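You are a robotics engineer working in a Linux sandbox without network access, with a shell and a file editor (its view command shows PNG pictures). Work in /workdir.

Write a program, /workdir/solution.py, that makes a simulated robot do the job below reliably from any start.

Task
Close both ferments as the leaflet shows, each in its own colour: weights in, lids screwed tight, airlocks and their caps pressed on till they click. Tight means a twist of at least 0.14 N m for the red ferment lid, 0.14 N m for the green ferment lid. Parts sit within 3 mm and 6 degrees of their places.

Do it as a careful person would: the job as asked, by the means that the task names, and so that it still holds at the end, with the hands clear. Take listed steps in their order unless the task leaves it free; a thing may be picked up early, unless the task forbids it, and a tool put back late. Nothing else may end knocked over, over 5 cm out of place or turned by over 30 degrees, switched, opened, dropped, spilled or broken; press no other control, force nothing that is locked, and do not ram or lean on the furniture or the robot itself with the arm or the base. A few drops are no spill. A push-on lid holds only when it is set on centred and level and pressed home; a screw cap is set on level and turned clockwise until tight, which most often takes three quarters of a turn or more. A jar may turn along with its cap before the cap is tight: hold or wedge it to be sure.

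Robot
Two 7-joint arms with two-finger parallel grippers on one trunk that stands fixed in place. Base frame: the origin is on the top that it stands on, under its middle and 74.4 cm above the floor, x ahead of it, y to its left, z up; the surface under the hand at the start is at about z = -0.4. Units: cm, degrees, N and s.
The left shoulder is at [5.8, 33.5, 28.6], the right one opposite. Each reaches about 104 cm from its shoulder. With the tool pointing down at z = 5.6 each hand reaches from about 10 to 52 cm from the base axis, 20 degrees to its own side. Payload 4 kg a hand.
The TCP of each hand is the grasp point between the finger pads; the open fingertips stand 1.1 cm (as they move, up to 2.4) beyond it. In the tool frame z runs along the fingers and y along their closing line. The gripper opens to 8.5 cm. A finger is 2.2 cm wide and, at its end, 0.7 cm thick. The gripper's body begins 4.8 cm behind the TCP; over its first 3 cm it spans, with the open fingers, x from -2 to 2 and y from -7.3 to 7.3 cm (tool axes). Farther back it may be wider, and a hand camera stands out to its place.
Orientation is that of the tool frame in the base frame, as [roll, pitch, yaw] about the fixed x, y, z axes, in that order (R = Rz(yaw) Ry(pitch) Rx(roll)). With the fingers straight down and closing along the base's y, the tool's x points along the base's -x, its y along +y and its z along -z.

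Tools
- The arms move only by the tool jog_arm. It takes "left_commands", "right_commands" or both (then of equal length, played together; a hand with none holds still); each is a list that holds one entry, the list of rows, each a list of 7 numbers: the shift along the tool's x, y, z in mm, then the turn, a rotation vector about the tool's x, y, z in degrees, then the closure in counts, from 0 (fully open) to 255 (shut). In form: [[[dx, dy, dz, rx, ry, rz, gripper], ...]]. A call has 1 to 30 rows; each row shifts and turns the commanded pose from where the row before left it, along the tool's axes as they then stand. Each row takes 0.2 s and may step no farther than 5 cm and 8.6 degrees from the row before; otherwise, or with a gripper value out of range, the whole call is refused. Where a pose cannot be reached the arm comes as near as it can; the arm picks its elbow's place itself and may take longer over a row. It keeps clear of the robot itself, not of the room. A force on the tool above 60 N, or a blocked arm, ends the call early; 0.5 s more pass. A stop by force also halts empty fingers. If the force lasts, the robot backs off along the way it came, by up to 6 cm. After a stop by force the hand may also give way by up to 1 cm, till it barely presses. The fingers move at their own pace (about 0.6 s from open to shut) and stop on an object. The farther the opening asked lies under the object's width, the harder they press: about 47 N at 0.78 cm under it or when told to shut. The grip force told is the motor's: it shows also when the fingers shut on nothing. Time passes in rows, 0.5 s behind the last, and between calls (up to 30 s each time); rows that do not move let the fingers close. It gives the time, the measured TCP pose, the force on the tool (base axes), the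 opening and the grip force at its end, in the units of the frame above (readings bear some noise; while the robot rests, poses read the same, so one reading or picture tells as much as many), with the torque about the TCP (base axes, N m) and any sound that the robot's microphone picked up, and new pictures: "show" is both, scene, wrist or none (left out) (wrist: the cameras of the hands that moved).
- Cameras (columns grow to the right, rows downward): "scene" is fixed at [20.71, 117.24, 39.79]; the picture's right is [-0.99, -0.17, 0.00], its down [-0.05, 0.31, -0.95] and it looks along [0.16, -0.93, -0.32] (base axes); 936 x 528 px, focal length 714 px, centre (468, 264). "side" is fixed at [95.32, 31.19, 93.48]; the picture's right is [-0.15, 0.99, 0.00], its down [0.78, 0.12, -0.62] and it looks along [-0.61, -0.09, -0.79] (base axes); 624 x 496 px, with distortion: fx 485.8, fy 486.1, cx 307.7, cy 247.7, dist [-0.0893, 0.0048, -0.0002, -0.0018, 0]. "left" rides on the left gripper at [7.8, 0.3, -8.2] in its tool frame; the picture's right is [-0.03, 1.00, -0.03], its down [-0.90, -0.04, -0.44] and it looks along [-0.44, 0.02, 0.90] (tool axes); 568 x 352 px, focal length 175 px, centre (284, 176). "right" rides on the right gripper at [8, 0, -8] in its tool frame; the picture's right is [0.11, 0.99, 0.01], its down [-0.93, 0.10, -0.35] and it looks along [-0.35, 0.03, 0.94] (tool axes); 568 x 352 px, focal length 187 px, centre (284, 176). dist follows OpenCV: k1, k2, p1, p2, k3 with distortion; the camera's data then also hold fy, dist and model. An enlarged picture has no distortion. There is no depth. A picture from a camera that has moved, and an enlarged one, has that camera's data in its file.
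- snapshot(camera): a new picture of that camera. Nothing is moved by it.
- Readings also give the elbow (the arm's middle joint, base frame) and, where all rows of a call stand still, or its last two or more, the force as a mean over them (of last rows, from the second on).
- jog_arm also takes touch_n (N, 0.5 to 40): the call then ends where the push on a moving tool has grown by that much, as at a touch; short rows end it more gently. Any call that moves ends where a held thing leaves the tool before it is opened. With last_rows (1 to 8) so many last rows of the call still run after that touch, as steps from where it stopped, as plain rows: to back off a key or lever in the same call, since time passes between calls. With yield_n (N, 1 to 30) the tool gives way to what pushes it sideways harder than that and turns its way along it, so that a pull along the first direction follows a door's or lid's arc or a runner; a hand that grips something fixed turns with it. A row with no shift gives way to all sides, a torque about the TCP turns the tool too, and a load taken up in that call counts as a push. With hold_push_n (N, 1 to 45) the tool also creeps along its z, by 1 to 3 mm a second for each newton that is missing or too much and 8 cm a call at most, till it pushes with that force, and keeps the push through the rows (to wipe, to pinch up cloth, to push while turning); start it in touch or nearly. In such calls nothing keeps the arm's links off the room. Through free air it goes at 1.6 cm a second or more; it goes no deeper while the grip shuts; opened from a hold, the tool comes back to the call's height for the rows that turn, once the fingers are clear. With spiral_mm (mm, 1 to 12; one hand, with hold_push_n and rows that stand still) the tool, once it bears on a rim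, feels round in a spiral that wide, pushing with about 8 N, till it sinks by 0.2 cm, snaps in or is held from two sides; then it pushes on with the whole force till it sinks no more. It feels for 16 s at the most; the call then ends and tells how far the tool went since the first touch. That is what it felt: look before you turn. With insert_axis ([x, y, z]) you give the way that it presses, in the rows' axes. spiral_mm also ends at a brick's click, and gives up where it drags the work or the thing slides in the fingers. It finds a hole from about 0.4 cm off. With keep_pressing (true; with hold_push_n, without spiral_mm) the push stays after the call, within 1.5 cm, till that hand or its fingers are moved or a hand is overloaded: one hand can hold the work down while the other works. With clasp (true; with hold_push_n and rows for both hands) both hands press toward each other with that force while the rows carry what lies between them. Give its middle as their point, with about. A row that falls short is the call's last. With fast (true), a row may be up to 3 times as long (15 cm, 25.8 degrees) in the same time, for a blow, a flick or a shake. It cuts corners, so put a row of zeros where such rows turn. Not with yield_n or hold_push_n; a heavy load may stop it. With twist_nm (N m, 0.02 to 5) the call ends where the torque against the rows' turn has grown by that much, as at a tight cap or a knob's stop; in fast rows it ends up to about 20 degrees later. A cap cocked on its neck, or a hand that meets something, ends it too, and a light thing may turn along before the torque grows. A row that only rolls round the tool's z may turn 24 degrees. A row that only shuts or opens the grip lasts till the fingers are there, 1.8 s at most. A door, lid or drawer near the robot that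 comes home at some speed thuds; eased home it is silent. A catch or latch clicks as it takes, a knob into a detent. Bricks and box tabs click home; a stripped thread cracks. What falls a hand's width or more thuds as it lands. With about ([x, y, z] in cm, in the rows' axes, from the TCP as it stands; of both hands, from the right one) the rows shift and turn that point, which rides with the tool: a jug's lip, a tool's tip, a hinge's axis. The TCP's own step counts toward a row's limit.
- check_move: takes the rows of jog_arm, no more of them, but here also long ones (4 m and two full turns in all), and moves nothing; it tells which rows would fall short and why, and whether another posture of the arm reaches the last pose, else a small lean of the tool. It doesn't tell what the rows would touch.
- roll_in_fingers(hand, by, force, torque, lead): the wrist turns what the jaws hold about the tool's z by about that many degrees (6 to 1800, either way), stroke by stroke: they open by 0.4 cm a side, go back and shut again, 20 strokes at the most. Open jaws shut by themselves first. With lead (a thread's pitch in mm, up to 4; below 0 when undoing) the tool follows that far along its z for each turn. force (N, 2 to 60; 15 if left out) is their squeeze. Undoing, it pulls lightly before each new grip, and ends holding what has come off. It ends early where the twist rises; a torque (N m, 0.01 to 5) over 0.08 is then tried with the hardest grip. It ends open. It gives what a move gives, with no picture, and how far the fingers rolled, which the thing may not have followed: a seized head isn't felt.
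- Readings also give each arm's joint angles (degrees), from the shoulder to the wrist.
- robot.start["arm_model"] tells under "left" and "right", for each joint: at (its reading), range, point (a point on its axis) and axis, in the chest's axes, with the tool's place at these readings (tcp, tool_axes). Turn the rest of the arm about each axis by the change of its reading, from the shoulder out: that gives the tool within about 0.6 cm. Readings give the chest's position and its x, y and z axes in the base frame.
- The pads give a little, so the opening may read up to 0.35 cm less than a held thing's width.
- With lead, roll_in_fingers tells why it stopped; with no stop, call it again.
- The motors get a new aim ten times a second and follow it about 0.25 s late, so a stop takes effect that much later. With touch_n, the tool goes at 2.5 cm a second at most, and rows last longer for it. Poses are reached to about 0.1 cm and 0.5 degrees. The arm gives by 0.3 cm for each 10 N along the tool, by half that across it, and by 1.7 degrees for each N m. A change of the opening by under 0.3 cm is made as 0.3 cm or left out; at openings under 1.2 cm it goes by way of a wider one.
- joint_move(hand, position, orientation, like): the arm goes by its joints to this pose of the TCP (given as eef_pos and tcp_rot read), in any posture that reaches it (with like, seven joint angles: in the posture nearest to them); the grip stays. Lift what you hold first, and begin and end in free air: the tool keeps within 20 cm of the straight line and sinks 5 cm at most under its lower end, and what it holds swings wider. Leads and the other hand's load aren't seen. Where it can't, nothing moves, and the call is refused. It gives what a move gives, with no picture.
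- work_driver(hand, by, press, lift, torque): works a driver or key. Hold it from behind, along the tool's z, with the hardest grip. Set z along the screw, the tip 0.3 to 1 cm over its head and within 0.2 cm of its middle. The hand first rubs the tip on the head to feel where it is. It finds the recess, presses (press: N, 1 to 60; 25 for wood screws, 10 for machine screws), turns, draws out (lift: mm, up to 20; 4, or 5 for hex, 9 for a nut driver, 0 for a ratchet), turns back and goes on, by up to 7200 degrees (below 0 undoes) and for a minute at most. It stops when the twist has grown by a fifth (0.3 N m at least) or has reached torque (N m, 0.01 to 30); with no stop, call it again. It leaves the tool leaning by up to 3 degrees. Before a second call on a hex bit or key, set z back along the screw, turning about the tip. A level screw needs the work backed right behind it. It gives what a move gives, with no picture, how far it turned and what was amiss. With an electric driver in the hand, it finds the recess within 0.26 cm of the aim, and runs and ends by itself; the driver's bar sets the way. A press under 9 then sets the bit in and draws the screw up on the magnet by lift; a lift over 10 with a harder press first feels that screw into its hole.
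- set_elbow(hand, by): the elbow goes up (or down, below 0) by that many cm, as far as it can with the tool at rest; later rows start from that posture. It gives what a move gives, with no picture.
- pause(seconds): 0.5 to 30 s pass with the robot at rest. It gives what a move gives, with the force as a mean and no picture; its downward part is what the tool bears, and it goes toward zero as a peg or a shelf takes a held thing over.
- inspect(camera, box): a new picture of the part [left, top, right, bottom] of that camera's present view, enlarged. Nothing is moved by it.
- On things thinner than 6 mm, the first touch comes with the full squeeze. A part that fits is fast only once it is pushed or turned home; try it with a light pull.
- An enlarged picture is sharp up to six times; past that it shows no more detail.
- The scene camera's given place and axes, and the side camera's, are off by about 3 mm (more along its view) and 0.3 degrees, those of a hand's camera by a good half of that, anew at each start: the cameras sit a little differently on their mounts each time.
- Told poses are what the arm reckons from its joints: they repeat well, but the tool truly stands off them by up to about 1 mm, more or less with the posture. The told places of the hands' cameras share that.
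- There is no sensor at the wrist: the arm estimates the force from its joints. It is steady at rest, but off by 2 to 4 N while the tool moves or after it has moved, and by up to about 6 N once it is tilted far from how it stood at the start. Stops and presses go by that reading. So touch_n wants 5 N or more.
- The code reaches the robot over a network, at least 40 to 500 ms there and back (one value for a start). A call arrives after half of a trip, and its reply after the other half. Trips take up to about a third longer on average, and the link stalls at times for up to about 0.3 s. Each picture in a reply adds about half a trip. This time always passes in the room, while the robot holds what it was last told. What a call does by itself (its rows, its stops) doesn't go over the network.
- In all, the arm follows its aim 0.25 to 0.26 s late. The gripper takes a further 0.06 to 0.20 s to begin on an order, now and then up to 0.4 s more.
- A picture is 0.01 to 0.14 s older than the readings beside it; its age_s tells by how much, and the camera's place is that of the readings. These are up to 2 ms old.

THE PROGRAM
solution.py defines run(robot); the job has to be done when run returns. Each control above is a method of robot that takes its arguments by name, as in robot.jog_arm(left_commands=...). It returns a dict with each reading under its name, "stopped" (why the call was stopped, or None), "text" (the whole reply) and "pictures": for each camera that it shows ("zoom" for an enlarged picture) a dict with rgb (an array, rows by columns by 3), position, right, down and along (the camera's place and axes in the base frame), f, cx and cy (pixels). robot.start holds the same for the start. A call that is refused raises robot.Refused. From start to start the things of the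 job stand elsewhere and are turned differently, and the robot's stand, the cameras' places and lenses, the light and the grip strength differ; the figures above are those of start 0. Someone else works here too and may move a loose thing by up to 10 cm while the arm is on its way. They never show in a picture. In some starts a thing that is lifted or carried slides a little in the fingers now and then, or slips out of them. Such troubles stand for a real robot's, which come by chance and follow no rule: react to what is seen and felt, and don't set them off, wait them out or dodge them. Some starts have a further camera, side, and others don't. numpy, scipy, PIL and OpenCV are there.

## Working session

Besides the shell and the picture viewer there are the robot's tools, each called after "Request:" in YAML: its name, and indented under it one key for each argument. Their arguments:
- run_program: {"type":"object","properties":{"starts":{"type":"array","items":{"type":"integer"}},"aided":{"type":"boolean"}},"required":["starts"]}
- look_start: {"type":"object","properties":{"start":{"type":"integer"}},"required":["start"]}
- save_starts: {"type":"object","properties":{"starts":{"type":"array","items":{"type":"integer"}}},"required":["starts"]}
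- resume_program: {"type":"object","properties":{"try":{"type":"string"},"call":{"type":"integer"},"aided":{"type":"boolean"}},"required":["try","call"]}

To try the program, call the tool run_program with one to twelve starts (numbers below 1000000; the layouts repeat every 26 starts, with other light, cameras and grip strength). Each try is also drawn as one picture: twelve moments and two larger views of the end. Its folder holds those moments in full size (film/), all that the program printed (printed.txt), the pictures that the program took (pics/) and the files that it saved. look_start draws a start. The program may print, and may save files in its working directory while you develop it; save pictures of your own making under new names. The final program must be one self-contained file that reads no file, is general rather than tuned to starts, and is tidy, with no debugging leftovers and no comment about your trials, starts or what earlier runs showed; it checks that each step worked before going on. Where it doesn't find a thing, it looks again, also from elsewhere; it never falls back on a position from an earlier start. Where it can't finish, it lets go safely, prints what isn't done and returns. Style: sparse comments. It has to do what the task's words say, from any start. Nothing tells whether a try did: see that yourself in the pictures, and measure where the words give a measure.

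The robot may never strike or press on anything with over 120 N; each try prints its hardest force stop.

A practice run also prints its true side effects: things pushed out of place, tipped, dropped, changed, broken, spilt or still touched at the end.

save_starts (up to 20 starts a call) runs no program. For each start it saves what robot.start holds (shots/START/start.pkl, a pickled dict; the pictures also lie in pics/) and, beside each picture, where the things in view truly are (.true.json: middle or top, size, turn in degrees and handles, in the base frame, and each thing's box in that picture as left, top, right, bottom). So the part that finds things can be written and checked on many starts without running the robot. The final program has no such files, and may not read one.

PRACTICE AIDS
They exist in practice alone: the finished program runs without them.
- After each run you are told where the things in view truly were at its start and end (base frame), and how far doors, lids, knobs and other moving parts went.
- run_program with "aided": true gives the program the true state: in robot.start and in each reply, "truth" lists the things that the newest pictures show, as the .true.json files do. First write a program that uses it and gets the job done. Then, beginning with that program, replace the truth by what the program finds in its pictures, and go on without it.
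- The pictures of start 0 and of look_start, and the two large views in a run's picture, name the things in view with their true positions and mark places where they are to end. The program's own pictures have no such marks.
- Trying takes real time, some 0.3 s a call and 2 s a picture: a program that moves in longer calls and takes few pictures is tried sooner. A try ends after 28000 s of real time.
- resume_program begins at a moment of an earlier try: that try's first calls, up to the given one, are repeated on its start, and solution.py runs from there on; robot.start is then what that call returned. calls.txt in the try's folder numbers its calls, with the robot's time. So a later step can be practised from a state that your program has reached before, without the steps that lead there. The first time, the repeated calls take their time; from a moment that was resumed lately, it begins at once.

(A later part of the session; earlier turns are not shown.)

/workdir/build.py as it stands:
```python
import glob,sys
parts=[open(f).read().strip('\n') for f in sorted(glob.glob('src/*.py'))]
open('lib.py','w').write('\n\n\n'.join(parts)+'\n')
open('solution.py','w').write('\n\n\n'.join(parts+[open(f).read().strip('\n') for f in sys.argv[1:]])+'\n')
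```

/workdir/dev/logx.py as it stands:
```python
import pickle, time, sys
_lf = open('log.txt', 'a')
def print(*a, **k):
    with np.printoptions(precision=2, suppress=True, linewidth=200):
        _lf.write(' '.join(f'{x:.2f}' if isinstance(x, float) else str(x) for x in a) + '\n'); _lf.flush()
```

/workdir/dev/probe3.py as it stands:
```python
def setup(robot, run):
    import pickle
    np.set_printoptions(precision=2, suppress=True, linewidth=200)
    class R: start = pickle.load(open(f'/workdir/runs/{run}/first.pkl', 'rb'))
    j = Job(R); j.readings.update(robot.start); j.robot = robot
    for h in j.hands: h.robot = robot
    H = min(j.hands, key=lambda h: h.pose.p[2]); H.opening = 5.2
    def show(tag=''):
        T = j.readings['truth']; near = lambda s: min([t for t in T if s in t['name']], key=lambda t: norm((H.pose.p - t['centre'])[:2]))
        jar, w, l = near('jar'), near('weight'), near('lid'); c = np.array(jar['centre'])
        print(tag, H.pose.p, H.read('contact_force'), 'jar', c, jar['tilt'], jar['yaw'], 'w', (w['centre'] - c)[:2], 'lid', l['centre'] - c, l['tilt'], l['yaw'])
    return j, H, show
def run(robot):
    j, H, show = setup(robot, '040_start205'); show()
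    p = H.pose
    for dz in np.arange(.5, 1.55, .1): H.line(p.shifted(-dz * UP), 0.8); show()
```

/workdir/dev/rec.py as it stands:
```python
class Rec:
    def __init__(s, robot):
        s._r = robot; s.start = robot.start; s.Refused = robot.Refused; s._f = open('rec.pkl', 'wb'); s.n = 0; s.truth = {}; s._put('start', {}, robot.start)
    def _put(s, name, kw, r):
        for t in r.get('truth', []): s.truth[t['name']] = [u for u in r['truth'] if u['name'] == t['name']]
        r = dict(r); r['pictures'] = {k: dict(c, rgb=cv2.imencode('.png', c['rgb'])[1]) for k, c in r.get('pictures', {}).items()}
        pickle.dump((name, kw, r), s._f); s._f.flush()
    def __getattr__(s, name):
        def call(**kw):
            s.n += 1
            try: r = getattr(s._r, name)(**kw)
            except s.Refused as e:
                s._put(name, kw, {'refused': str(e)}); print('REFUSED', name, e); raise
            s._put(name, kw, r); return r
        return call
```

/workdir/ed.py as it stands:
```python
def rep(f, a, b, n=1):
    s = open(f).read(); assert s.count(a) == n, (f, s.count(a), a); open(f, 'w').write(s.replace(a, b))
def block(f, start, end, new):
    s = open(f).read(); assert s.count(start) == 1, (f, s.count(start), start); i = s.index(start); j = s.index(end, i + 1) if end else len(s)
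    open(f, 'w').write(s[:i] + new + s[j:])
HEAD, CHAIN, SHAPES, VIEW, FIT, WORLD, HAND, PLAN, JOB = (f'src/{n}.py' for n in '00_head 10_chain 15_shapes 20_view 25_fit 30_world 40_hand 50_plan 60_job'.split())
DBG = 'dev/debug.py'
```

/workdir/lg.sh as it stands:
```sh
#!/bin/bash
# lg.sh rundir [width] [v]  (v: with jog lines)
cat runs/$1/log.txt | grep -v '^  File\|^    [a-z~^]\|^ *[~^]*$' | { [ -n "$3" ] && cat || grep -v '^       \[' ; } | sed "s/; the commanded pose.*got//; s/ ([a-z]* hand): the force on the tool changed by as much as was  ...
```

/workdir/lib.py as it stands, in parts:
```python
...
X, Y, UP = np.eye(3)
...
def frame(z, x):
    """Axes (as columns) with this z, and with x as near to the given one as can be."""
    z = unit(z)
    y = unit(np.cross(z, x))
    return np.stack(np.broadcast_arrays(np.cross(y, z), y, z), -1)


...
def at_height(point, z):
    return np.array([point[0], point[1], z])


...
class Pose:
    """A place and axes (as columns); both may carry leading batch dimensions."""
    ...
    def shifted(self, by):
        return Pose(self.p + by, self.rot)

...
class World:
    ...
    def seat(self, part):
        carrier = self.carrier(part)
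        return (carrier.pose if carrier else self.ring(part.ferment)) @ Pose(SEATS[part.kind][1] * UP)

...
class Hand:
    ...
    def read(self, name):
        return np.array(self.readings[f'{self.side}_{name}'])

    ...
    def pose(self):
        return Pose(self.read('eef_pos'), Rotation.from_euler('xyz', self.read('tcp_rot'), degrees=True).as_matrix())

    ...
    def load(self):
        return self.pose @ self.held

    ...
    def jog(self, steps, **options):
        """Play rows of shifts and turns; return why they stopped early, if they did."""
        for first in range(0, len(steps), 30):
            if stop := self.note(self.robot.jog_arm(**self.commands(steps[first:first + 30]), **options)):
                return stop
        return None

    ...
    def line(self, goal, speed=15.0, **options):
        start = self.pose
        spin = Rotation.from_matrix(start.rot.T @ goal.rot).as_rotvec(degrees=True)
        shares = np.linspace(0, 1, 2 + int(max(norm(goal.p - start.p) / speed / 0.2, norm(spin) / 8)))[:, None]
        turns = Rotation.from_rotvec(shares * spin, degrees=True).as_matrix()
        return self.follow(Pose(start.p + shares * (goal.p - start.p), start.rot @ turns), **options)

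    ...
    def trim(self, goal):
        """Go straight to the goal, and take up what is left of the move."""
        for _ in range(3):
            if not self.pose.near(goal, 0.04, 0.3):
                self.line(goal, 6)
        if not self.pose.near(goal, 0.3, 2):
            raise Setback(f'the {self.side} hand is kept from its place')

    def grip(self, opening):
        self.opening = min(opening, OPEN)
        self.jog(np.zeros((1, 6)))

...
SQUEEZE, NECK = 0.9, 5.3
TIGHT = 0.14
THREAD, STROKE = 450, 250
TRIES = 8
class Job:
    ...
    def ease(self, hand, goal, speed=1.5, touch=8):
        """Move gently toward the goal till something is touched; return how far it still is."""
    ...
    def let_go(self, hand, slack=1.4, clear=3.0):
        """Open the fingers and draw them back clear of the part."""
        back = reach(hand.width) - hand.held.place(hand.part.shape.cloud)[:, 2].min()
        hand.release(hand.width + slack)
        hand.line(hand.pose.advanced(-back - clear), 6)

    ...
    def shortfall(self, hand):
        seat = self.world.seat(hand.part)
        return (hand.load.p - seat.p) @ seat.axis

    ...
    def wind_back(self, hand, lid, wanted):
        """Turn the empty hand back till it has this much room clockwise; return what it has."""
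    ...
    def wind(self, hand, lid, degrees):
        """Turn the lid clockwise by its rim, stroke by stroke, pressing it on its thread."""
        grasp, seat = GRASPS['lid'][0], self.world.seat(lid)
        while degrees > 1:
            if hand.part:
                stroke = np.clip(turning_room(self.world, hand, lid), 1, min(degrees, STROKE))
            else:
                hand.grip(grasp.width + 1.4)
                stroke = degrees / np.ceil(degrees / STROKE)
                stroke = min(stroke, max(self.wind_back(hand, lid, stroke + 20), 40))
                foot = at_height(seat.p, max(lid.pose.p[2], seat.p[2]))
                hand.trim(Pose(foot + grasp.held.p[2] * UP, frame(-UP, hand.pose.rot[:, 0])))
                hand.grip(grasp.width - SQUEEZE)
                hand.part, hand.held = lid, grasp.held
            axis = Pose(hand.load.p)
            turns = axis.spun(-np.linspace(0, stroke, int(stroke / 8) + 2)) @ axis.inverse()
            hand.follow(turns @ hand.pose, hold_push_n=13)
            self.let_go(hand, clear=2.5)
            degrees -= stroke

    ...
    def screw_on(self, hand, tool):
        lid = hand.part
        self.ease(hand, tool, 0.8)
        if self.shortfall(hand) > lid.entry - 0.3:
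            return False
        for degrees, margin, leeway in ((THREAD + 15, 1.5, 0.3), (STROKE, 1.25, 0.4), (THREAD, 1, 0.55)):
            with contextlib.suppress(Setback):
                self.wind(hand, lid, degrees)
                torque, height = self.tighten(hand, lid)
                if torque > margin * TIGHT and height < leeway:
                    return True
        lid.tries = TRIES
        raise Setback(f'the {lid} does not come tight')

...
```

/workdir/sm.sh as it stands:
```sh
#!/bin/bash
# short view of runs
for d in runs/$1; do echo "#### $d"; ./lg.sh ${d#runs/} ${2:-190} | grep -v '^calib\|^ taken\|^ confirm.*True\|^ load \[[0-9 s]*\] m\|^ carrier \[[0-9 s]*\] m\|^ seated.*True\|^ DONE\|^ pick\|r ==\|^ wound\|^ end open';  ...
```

Request:
resume_program:
  try: "040_start205"
  call: 302
  aided: true

```text
start 205: the program ran to its end; ended at 509 s after 11 calls; force stops 0; side effects: fj lid red is still touched; picture: runs/045_start205/film.png
truly, at the start (base frame, cm): ferment stand middle [18.6, 17.7, 0.8], turned -71.0 degrees; chilli jar middle [19.8, 52.1, 6.1], turned 6.0 degrees; pickle weight middle [8.4, 52.6, 1.8], turned -167.0 degrees; airlock bell middle [12.5, 58.6, 2.3], turned 33.0 degrees; gherkin jar middle [37.4, -14.5, 6.1], turned -83.0 degrees; pickle weight middle [28.5, -16.9, 1.8], turned -77.0 degrees; airlock bell middle [40.8, -4.6, 1.1], turned 128.0 degrees; red ferment lid middle [10.4, 65.9, 1.4], turned 170.0 degrees; red airlock middle [20.1, 65.9, 2.0], turned -17.0 degrees; red airlock cap middle [15.9, 74.7, 1.0], turned -21.0 degrees; green ferment lid middle [26.4, -8.2, 1.4], turned -77.0 degrees; green airlock middle [35.4, -6.1, 4.6], turned -77.0 degrees; green airlock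 cap middle [23.3, 0.3, 1.0], turned 62.0 degrees; ferment leaflet middle [39.6, 70.5, 12.4], turned -77.0 degrees; butter muslin middle [44.7, 36.4, 2.4], its own corners [[31.5, 37.9, 3.1], [41.0, 28.5, -0.4], [46.4, 25.0, 1.2], [44.5, 37.0, 5.7]], 28% lying open; gherkin board middle [30.9, -7.6, 0.4], turned -77.0 degrees
truly, at the end (base frame, cm): ferment stand middle [18.6, 17.7, 0.8], turned -71.0 degrees; chilli jar middle [17.0, 23.2, 6.4], turned -77.0 degrees; pickle weight middle [16.7, 23.3, 9.9], turned 123.0 degrees; airlock bell middle [12.5, 58.6, 2.3], turned 33.0 degrees; gherkin jar middle [20.6, 12.6, 6.4], turned -66.0 degrees; pickle weight middle [20.4, 12.7, 9.9], turned -104.0 degrees; airlock bell middle [40.8, -4.6, 1.1], turned 128.0 degrees; red ferment lid middle [16.9, 23.2, 12.4], turned 22.0 degrees; red airlock middle [20.1, 65.5, 2.0], turned -94.0 degrees; red airlock cap middle [15.9, 74.7, 1.0], turned -21.0 degrees; green ferment lid middle [26.4, -8.2, 1.4], turned -77.0 degrees; green airlock middle [35.4, -6.1, 4.6], turned -77.0 degrees; green airlock cap middle [23.3, 0.3, 1.0], turned 62.0 degrees; enamel tray middle [43.0, 33.0, 0.4], turned -86.0 degrees; butter muslin middle [44.7, 36.4, 2.4], its own corners [[31.5, 37.9, 3.1], [41.0, 28.5, -0.4], [46.4, 25.0, 1.2], [44.5, 37.0, 5.7]], 28% lying open; gherkin board middle [30.9, -7.6, 0.4], turned -77.0 degrees
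 [16.87 23.17 14.3 ] [-0.7  0.2  0.2] jar [17.  23.   6.4] 0 -79.0 w [-0.1  0. ] lid [-0.2  0.1  7. ] 0 23.0
 [16.9  23.17 13.81] [ 2.1 -0.1  0.9] jar [17.  23.   6.4] 0 -80.0 w [-0.1  0. ] lid [-0.1  0.1  6.5] 0 23.0
 [16.82 23.08 13.7 ] [2.4 1.1 1.9] jar [17.  23.   6.4] 0 -80.0 w [-0.1  0. ] lid [-0.2  0.1  6.4] 0 23.0
 [16.92 23.2  13.61] [ 0.8 -2.7  0.2] jar [17.  23.   6.4] 0 -80.0 w [-0.1  0. ] lid [-0.1  0.2  6.3] 0 23.0
 [16.79 23.25 13.49] [ 1.3 -0.8  0.2] jar [16.9 23.2  6.5] 1 -78.0 w [-0.3  0.1] lid [-0.1  0.   6.1] 1 23.0
 [16.92 23.17 13.49] [ 0.6  0.7 -0.7] jar [17.  23.2  6.4] 0 -78.0 w [-0.3  0.1] lid [-0.1 -0.1  6.2] 1 23.0
 [16.9  23.08 13.31] [ 1.1 -0.1  2.5] jar [16.9 23.1  6.4] 1 -78.0 w [-0.2  0.1] lid [0. 0. 6.] 1 23.0
 [16.89 23.16 13.32] [ 2.6 -2.1  5.5] jar [16.9 23.1  6.4] 1 -78.0 w [-0.2  0.1] lid [0. 0. 6.] 1 23.0
 [16.9  23.19 13.32] [ 2.7 -3.5  9.1] jar [16.9 23.1  6.4] 1 -78.0 w [-0.2  0.1] lid [0.  0.1 6. ] 1 23.0
 [16.92 23.17 13.31] [ 4.  -3.4 13.3] jar [17.  23.1  6.4] 0 -77.0 w [-0.3  0.1] lid [-0.1  0.1  6. ] 0 23.0
 [16.94 23.25 13.3 ] [ 3.6 -5.6 20.4] jar [17.  23.2  6.4] 0 -77.0 w [-0.3  0.1] lid [-0.1  0.   6. ] 0 23.0
 [16.94 23.25 13.27] [ 2.4 -5.7 25.7] jar [17.  23.2  6.4] 0 -77.0 w [-0.3  0.1] lid [-0.1  0.   6. ] 0 22.0
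```

```bash
cd /workdir && python3 - <<'E'
s=open('dev/probe3.py').read()
s=s[:s.index('def run')]+'''def run(robot):
    import os
    j, H, show = setup(robot, '040_start205'); show()
    p = H.pose
    H.line(p.shifted(-.6 * UP + [-.05,.05,0]), 0.8); show()
    H.grip(7.5); show('open')
    H.line(p.shifted(-1.0 * UP), 2); show()
    H.grip(5.2); show('shut')
    for _ in range(3): H.jog([[0,0,0,0,0,8]]*4, hold_push_n=13); show('turn')
    H.grip(7.5); show('open')
'''
open('dev/probe3.py','w').write(s)
E
python3 build.py dev/probe3.py
```

```text
(no output)
```

Request:
resume_program:
  try: "040_start205"
  call: 302
  aided: true

```text
start 205: the program ran to its end; ended at 509 s after 8 calls; force stops 0; side effects: none; picture: runs/046_start205/film.png
truly, at the start (base frame, cm): ferment stand middle [18.6, 17.7, 0.8], turned -71.0 degrees; chilli jar middle [19.8, 52.1, 6.1], turned 6.0 degrees; pickle weight middle [8.4, 52.6, 1.8], turned -167.0 degrees; airlock bell middle [12.5, 58.6, 2.3], turned 33.0 degrees; gherkin jar middle [37.4, -14.5, 6.1], turned -83.0 degrees; pickle weight middle [28.5, -16.9, 1.8], turned -77.0 degrees; airlock bell middle [40.8, -4.6, 1.1], turned 128.0 degrees; red ferment lid middle [10.4, 65.9, 1.4], turned 170.0 degrees; red airlock middle [20.1, 65.9, 2.0], turned -17.0 degrees; red airlock cap middle [15.9, 74.7, 1.0], turned -21.0 degrees; green ferment lid middle [26.4, -8.2, 1.4], turned -77.0 degrees; green airlock middle [35.4, -6.1, 4.6], turned -77.0 degrees; green airlock cap middle [23.3, 0.3, 1.0], turned 62.0 degrees; ferment leaflet middle [39.6, 70.5, 12.4], turned -77.0 degrees; butter muslin middle [44.7, 36.4, 2.4], its own corners [[31.5, 37.9, 3.1], [41.0, 28.5, -0.4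], [46.4, 25.0, 1.2], [44.5, 37.0, 5.7]], 28% lying open; gherkin board middle [30.9, -7.6, 0.4], turned -77.0 degrees
truly, at the end (base frame, cm): ferment stand middle [18.6, 17.7, 0.8], turned -71.0 degrees; chilli jar middle [16.9, 23.1, 6.4], turned -80.0 degrees; pickle weight middle [16.8, 23.1, 9.9], turned 122.0 degrees; airlock bell middle [12.5, 58.6, 2.3], turned 33.0 degrees; gherkin jar middle [20.6, 12.6, 6.4], turned -66.0 degrees; pickle weight middle [20.4, 12.6, 9.9], turned -104.0 degrees; airlock bell middle [40.8, -4.6, 1.1], turned 128.0 degrees; red ferment lid middle [16.9, 23.1, 12.3], turned -76.0 degrees; red airlock middle [20.1, 65.5, 2.0], turned -94.0 degrees; red airlock cap middle [15.9, 74.7, 1.0], turned -21.0 degrees; green ferment lid middle [26.4, -8.2, 1.4], turned -77.0 degrees; green airlock middle [35.4, -6.1, 4.6], turned -77.0 degrees; green airlock cap middle [23.3, 0.3, 1.0], turned 62.0 degrees; enamel tray middle [43.0, 33.0, 0.4], turned -86.0 degrees; butter muslin middle [44.7, 36.4, 2.4], its own corners [[31.5, 37.9, 3.1], [41.0, 28.5, -0.4], [46.4, 25.0, 1.2], [44.5, 37.0, 5.7]], 28% lying open; gherkin board middle [30.9, -7.6, 0.4], turned -77.0 degrees
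 [16.87 23.17 14.3 ] [-0.7  0.2  0.2] jar [17.  23.   6.4] 0 -79.0 w [-0.1  0. ] lid [-0.2  0.1  7. ] 0 23.0
 [16.84 23.21 13.69] [1.3 1.  0.2] jar [16.9 23.1  6.4] 0 -80.0 w [-0.1 -0.1] lid [-0.1  0.1  6.4] 0 23.0
open [16.83 23.21 13.69] [-0.4  0.5  0.3] jar [17.  23.1  6.4] 0 -79.0 w [-0.2 -0.1] lid [0. 0. 6.] 0 20.0
 [16.82 23.2  13.37] [-0.1  0.2  1.9] jar [17.  23.1  6.4] 0 -79.0 w [-0.2 -0.1] lid [0. 0. 6.] 0 20.0
shut [16.88 23.13 13.41] [ 0.3 -1.5  0.5] jar [16.9 23.1  6.4] 0 -79.0 w [-0.1  0. ] lid [0. 0. 6.] 0 20.0
turn [16.88 23.17 13.37] [ 0.2 -3.3 12.9] jar [16.9 23.1  6.4] 0 -80.0 w [-0.1  0. ] lid [0. 0. 6.] 0 -12.0
turn [16.87 23.13 13.3 ] [ 0.1 -4.1 13.9] jar [16.9 23.1  6.4] 0 -80.0 w [-0.1  0. ] lid [0.  0.  5.9] 0 -44.0
turn [16.87 23.22 13.26] [ 0.  -4.  14.5] jar [16.9 23.2  6.4] 0 -80.0 w [-0.1  0. ] lid [0.  0.  5.9] 0 -76.0
open [16.88 23.2  13.25] [0.4 1.2 1.3] jar [16.9 23.1  6.4] 0 -80.0 w [-0.1  0. ] lid [0.  0.  5.9] 0 -76.0
```

```bash
cd /workdir && cat > tmp/e.py <<'E'
from ed import *
block(JOB,'            if hand.part:\n                stroke = np.clip','            axis = Pose(hand.load.p)','''            hand.grip(grasp.width + 1.4)
            stroke = degrees / np.ceil(degrees / STROKE)
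            stroke = min(stroke, max(self.wind_back(hand, lid, stroke + 20), 40))
            foot = at_height(seat.p, seat.p[2] + np.clip(lid.pose.p[2] - seat.p[2], 0, THREAD_RISE))
            hand.trim(Pose(foot + grasp.held.p[2] * UP, frame(-UP, hand.pose.rot[:, 0])))
            hand.grip(grasp.width - SQUEEZE)
            hand.part, hand.held = lid, grasp.held
''')
rep(JOB,'''        self.ease(hand, tool, 0.8)
        if self.shortfall(hand) > lid.entry - 0.3:
            return False
''','''        # Let go just short of its thread, the lid centres itself without jolting the weight in the jar.
        if self.ease(hand, tool.shifted((THREAD_RISE + 0.4) * UP), 0.8) > 0.25:
            return False
        self.let_go(hand, clear=2.5)
''')
rep(JOB,'THREAD, STROKE = 450, 250','THREAD, THREAD_RISE, STROKE = 450, 0.5, 250')
E
./e; grep -n "shortfall" src/*.py; python3 build.py dev/logx.py dev/rec.py dev/debug.py
```

```text
unused: [] long: [] lines 1989
src/60_job.py:294:    def shortfall(self, hand):
src/60_job.py:419:        if self.shortfall(hand) > part.entry - 0.25 and not hand.clicked:
```

Request:
run_program:
  starts: [231,230,229,210,211,223]
  aided: true

```text
start 231: the simulator could not run this start; take another

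start 230: the simulator could not run this start; take another

start 229: the simulator could not run this start; take another

start 210: the simulator could not run this start; take another

start 211: the simulator could not run this start; take another

start 223: the simulator could not run this start; take another
```

```bash
cd /workdir && python3 build.py; ./sm.sh '047*' 150
```

```text
#### runs/047_start230
```

```bash
cd /workdir && ls -la runs/047*; ls runs | tail -3; tail -5 runs/047_start230/log.txt | cut -c1-200; tail -3 runs/047_start230/calls.txt; cat runs/047_start230/printed.txt; df -h . /tmp | tail -2; free -g; ps aux --sort=-%cpu | head -5 | cut -c1-200; du -sh runs
```

```text
total 5692
drwxr-xr-x   4 agent agent    4096 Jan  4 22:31 .
drwxr-xr-x 134 agent agent    4096 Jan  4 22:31 ..
drwxr-xr-x   2 agent agent    4096 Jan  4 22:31 .link
-rw-r--r--   1 agent agent 3618227 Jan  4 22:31 first.pkl
-rw-r--r--   1 agent agent       0 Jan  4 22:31 log.txt
drwxr-xr-x   2 agent agent    4096 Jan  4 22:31 pics
-rw-r--r--   1 agent agent       0 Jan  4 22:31 printed.txt
-rw-r--r--   1 agent agent 2079111 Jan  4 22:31 rec.pkl
-rw-r--r--   1 agent agent  107085 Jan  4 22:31 solution.py
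045_start205
046_start205
047_start230
/dev/vda        252G   12G   70G  15% /
/dev/vda        252G   12G   70G  15% /
               total        used        free      shared  buff/cache   available
Mem:               3           0           3           0           0           3
Swap:              0           0           0
USER       PID %CPU %MEM    VSZ   RSS TTY      STAT START   TIME COMMAND
root         1  0.4  0.3  67632 14720 ?        S<Ll 02:43   4:47 /process_api --firecracker-init --addr 0.0.0.0:2024 --max-ws-buffer-size 32768 --block-local-connections --log-vsock-port 5002 --contro
root      6383  0.3  0.0      0     0 ?        I    08:25   2:53 [kdamond.0]
root        51  0.0  0.0      0     0 ?        S    02:43   0:15 [kswapd0]
9.2G	runstail: cannot open 'runs/047_start230/calls.txt' for reading: No such file or directory
```

```bash
cd /workdir && sleep 60; python3 build.py dev/logx.py dev/rec.py dev/debug.py
```

```text
(no output)
```

Request:
run_program:
  starts: [257,256]
  aided: true

```text
start 257: the program ran to its end; ended at 1211 s after 666 calls; force stops 0; side effects: none; picture: runs/048_start257/film.png
truly, at the start (base frame, cm): ferment stand middle [18.6, 17.7, 0.8], turned -71.0 degrees; chilli jar middle [19.8, 52.1, 6.1], turned 6.0 degrees; pickle weight middle [8.4, 52.6, 1.8], turned -167.0 degrees; airlock bell middle [12.5, 58.6, 2.3], turned 33.0 degrees; gherkin jar middle [37.4, -14.5, 6.1], turned -83.0 degrees; pickle weight middle [28.5, -16.9, 1.8], turned -77.0 degrees; airlock bell middle [40.8, -4.6, 1.1], turned 128.0 degrees; red ferment lid middle [10.4, 65.9, 1.4], turned 170.0 degrees; red airlock middle [20.1, 65.9, 2.0], turned -17.0 degrees; red airlock cap middle [15.9, 74.7,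 1.0], turned -21.0 degrees; green ferment lid middle [26.4, -8.2, 1.4], turned -77.0 degrees; green airlock middle [35.4, -6.1, 4.6], turned -77.0 degrees; green airlock cap middle [23.3, 0.3, 1.0], turned 62.0 degrees; chilli board middle [13.2, 62.0, 0.4], turned -74.0 degrees; gherkin board middle [30.9, -7.6, 0.4], turned -77.0 degrees; blue t-shirt middle [60.2, 3.4, 2.5], its own corners (two of the hem, then the upper outer ends) [[54.9, -1.8, -0.7], [57.1, 5.6, 0.6], [67.8, 5.4, -0.7], [52.0, 4.5, -0.7]], the middle of its top edge [64.2, 12.4, -0.6], 20% lying open
truly, at the end (base frame, cm): ferment stand middle [18.6, 17.7, 0.8], turned -71.0 degrees; chilli jar middle [16.9, 23.1, 6.4], turned -89.0 degrees; pickle weight middle [16.9, 23.1, 9.9], turned 98.0 degrees; airlock bell middle [16.9, 23.1, 16.8], turned -22.0 degrees; gherkin jar middle [20.6, 12.6, 6.4], turned -91.0 degrees; pickle weight middle [20.7, 12.6, 9.9], turned -101.0 degrees; airlock bell middle [20.5, 12.5, 16.8], turned 110.0 degrees; red ferment lid middle [16.9, 23.1, 11.9], turned -117.0 degrees; red airlock middle [16.9, 23.1, 15.9], turned 3.0 degrees; red airlock cap middle [16.9, 23.1, 20.0], turned 148.0 degrees; green ferment lid middle [20.6, 12.6, 11.9], turned 158.0 degrees; green airlock middle [20.6, 12.6, 15.9], turned -73.0 degrees; green airlock cap middle [20.6, 12.6, 20.0], turned 67.0 degrees; little honey jar middle [18.0, -70.3, 2.6], turned -69.0 degrees; mint tea caddy middle [28.1, -67.4, 2.7], turned -87.0 degrees; ferment leaflet middle [39.6, 70.5, 12.4], turned -77.0 degrees

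start 256: the program ran to its end; ended at 1210 s after 701 calls; force stops 0; side effects: none; picture: runs/048_start256/film.png
truly, at the start (base frame, cm): ferment stand middle [17.8, -11.1, 1.0], turned -107.0 degrees; chilli jar middle [35.7, 15.5, 6.3], turned 52.0 degrees; pickle weight middle [23.9, 19.0, 1.9], turned -173.0 degrees; airlock bell middle [33.9, 40.2, 2.4], turned 155.0 degrees; gherkin jar middle [24.5, -50.7, 6.3], turned -111.0 degrees; pickle weight middle [15.6, -48.6, 1.9], turned -105.0 degrees; airlock bell middle [28.9, -31.2, 2.4], turned 74.0 degrees; red ferment lid middle [31.3, 30.2, 1.5], turned -34.0 degrees; red airlock middle [41.5, 32.3, 2.1], turned -82.0 degrees; red airlock cap middle [30.0, 37.5, 1.2], turned -103.0 degrees; green ferment lid middle [17.9, -39.9, 1.5], turned -105.0 degrees; green airlock middle [26.8, -42.4, 4.8], turned -105.0 degrees; green airlock cap middle [20.1, -31.7, 1.2], turned -91.0 degrees; ferment leaflet middle [60.1, 21.1, 12.6], turned -97.0 degrees; butter muslin middle [56.2, -12.7, 2.5], its own corners [[43.2, -10.3, 3.2], [52.2, -20.3, -0.3], [57.2, -24.2, 1.3], [56.1, -12.1, 5.9]], 28% lying open; enamel tray middle [54.3, -16.0, 0.6], turned -90.0 degrees
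truly, at the end (base frame, cm): ferment stand middle [17.8, -11.1, 1.0], turned -107.0 degrees; chilli jar middle [19.9, -5.9, 6.6], turned 52.0 degrees; pickle weight middle [19.8, -5.8, 10.0], turned -172.0 degrees; airlock bell middle [19.9, -5.8, 16.9], turned 76.0 degrees; gherkin jar middle [16.6, -16.4, 6.6], turned -114.0 degrees; pickle weight middle [16.6, -16.5, 10.0], turned -4.0 degrees; airlock bell middle [16.8, -16.4, 16.9], turned 83.0 degrees; red ferment lid middle [19.9, -5.9, 12.0], turned 150.0 degrees; red airlock middle [19.9, -5.9, 16.1], turned 28.0 degrees; red airlock cap middle [19.9, -5.9, 20.1], turned -165.0 degrees; green ferment lid middle [16.6, -16.4, 12.0], turned 23.0 degrees; green airlock middle [16.6, -16.4, 16.1], turned -61.0 degrees; green airlock cap middle [16.6, -16.4, 20.1], turned -32.0 degrees; address label middle [8.4, -92.3, 6.8], turned -99.0 degrees; label feeder middle [11.0, -92.7, 3.1], turned -99.0 degrees
```

```bash
cd /workdir && python3 build.py; ./sm.sh '048*' 150
```

```text
#### runs/048_start256
[83 100s] survey table -0.68 stand [ 17.79 -11.05 -0.68] 2
 tight [317 516s] [0.36 0.05] turned 451.00
 tight [423 701s] [0.33 0.17] turned 451.00
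Both ferments are closed.
[701 1210s] END 1997.02
#### runs/048_start257
[86 117s] survey table -0.80 stand [18.71 17.61 -0.8 ] 2
 red weight at [ 8.07 52.76 1.32] tilt 1.7 err [-0.33 0.16 -0.48] true tilt 0
 tight [382 714s] [0.28 0. ] turned 447.00
 tight [459 837s] [ 0.39 -0.06] turned 449.00
Both ferments are closed.
[666 1210s] END 1963.00
```

```bash
cd /workdir && for d in 048_start256 048_start257; do ./lg.sh $d 150 v | awk '/== red lid/{p=1} /== red airlock/{p=0} p' | grep 'short [0-9]\|short -0\|wound\|tight\|reach' ; done; grep -n "def shortfall" -A4 src/60_job.py
```

```text
 [262 437s] l 7 t8 [19.64 -5.97 14.05] F [-0.6 2.1 1. ] Mz 0.00 w 6.08 46.60 j7 8 short 0.92
 [277 459s] l 30 {'hold_push_n': 13} [19.83 -5.99 13.4 ] F [ 1.8 5.2 13.6] Mz 0.10 w 6.08 36.90 j7 103 short 0.26
 [292 482s] l 30 {'hold_push_n': 13} [19.8 -5.97 13.2 ] F [ 0.9 3.9 10.8] Mz 0.24 w 6.08 37.40 j7 95 short 0.06
 wound 452.00
 tight [317 516s] [0.36 0.05] turned 451.00
 [369 626s] l 7 t8 [ 16.53 -16.67 13.99] F [0.3 1.1 1.9] Mz 0.04 w 6.05 46.60 j7 -78 short 0.82
 [383 644s] l 30 {'hold_push_n': 13} [ 16.4 -16.71 13.3 ] F [-1.5 5.8 12.5] Mz 0.10 w 6.08 36.90 j7 107 short 0.24
 [398 667s] l 30 {'hold_push_n': 13} [ 16.58 -16.68 13.08] F [ 3.2 6.4 13.9] Mz 0.28 w 6.08 37.90 j7 97 short 0.02
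 wound 451.00
 tight [423 701s] [0.33 0.17] turned 451.00
 [304 608s] r 7 t8 [17.42 22.97 13.89] F [-1.4 0.6 -0.5] Mz 0.24 w 6.04 46.60 j7 -35 short 0.91
 [318 626s] r 20 {'hold_push_n': 13} [17.32 23.08 13.23] F [-1.9 -2. 12.6] Mz 0.19 w 5.95 46.30 j7 -138 short 0.31
 [332 646s] r 19 {'hold_push_n': 13} [17.28 23.13 13.08] F [-2.2 0.4 10.1] Mz 0.15 w 5.95 45.50 j7 -141 short 0.16
 [346 666s] r 20 {'hold_push_n': 13} [17.23 23.17 12.99] F [-3.4 0.2 11.8] Mz 0.35 w 6.01 45.50 j7 -142 short 0.07
 [360 681s] r 2 {'hold_push_n': 13} [17.31 23.09 12.97] F [-0.8 -0.6 12.6] Mz 0.18 w 6.08 46.50 j7 -141 short 0.05
 wound 446.00
 tight [382 714s] [0.28 0. ] turned 447.00
 [405 752s] r 7 t8 [20.92 12.69 13.96] F [-1.1 0.8 0.7] Mz 0.30 w 6.08 46.50 j7 -24 short 0.88
 [420 777s] r 30 {'hold_push_n': 13} [20.77 12.65 13.31] F [-2.7 -2.9 10.7] Mz 0.30 w 6.08 45.70 j7 -112 short 0.33
 [435 802s] r 30 {'hold_push_n': 13} [20.75 12.66 13.15] F [-3.5 -3.9 13.1] Mz 0.37 w 6.08 46.60 j7 -110 short 0.17
 wound 449.00
 tight [459 837s] [ 0.39 -0.06] turned 449.00
294:    def shortfall(self, hand):
295-        seat = self.world.seat(hand.part)
296-        return (hand.load.p - seat.p) @ seat.axis
297-
298-    def lower_in(self, hand, tool):
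```

```bash
cd /workdir && python3 build.py && rm -rf src_v7 && cp -r src src_v7 && cp solution.py tmp/solution_v7.py && md5sum solution.py && grep -c "pickle\|truth" solution.py
```

```text
7a804d67f9d1b29f30ce69252c590fe9  solution.py
0
```

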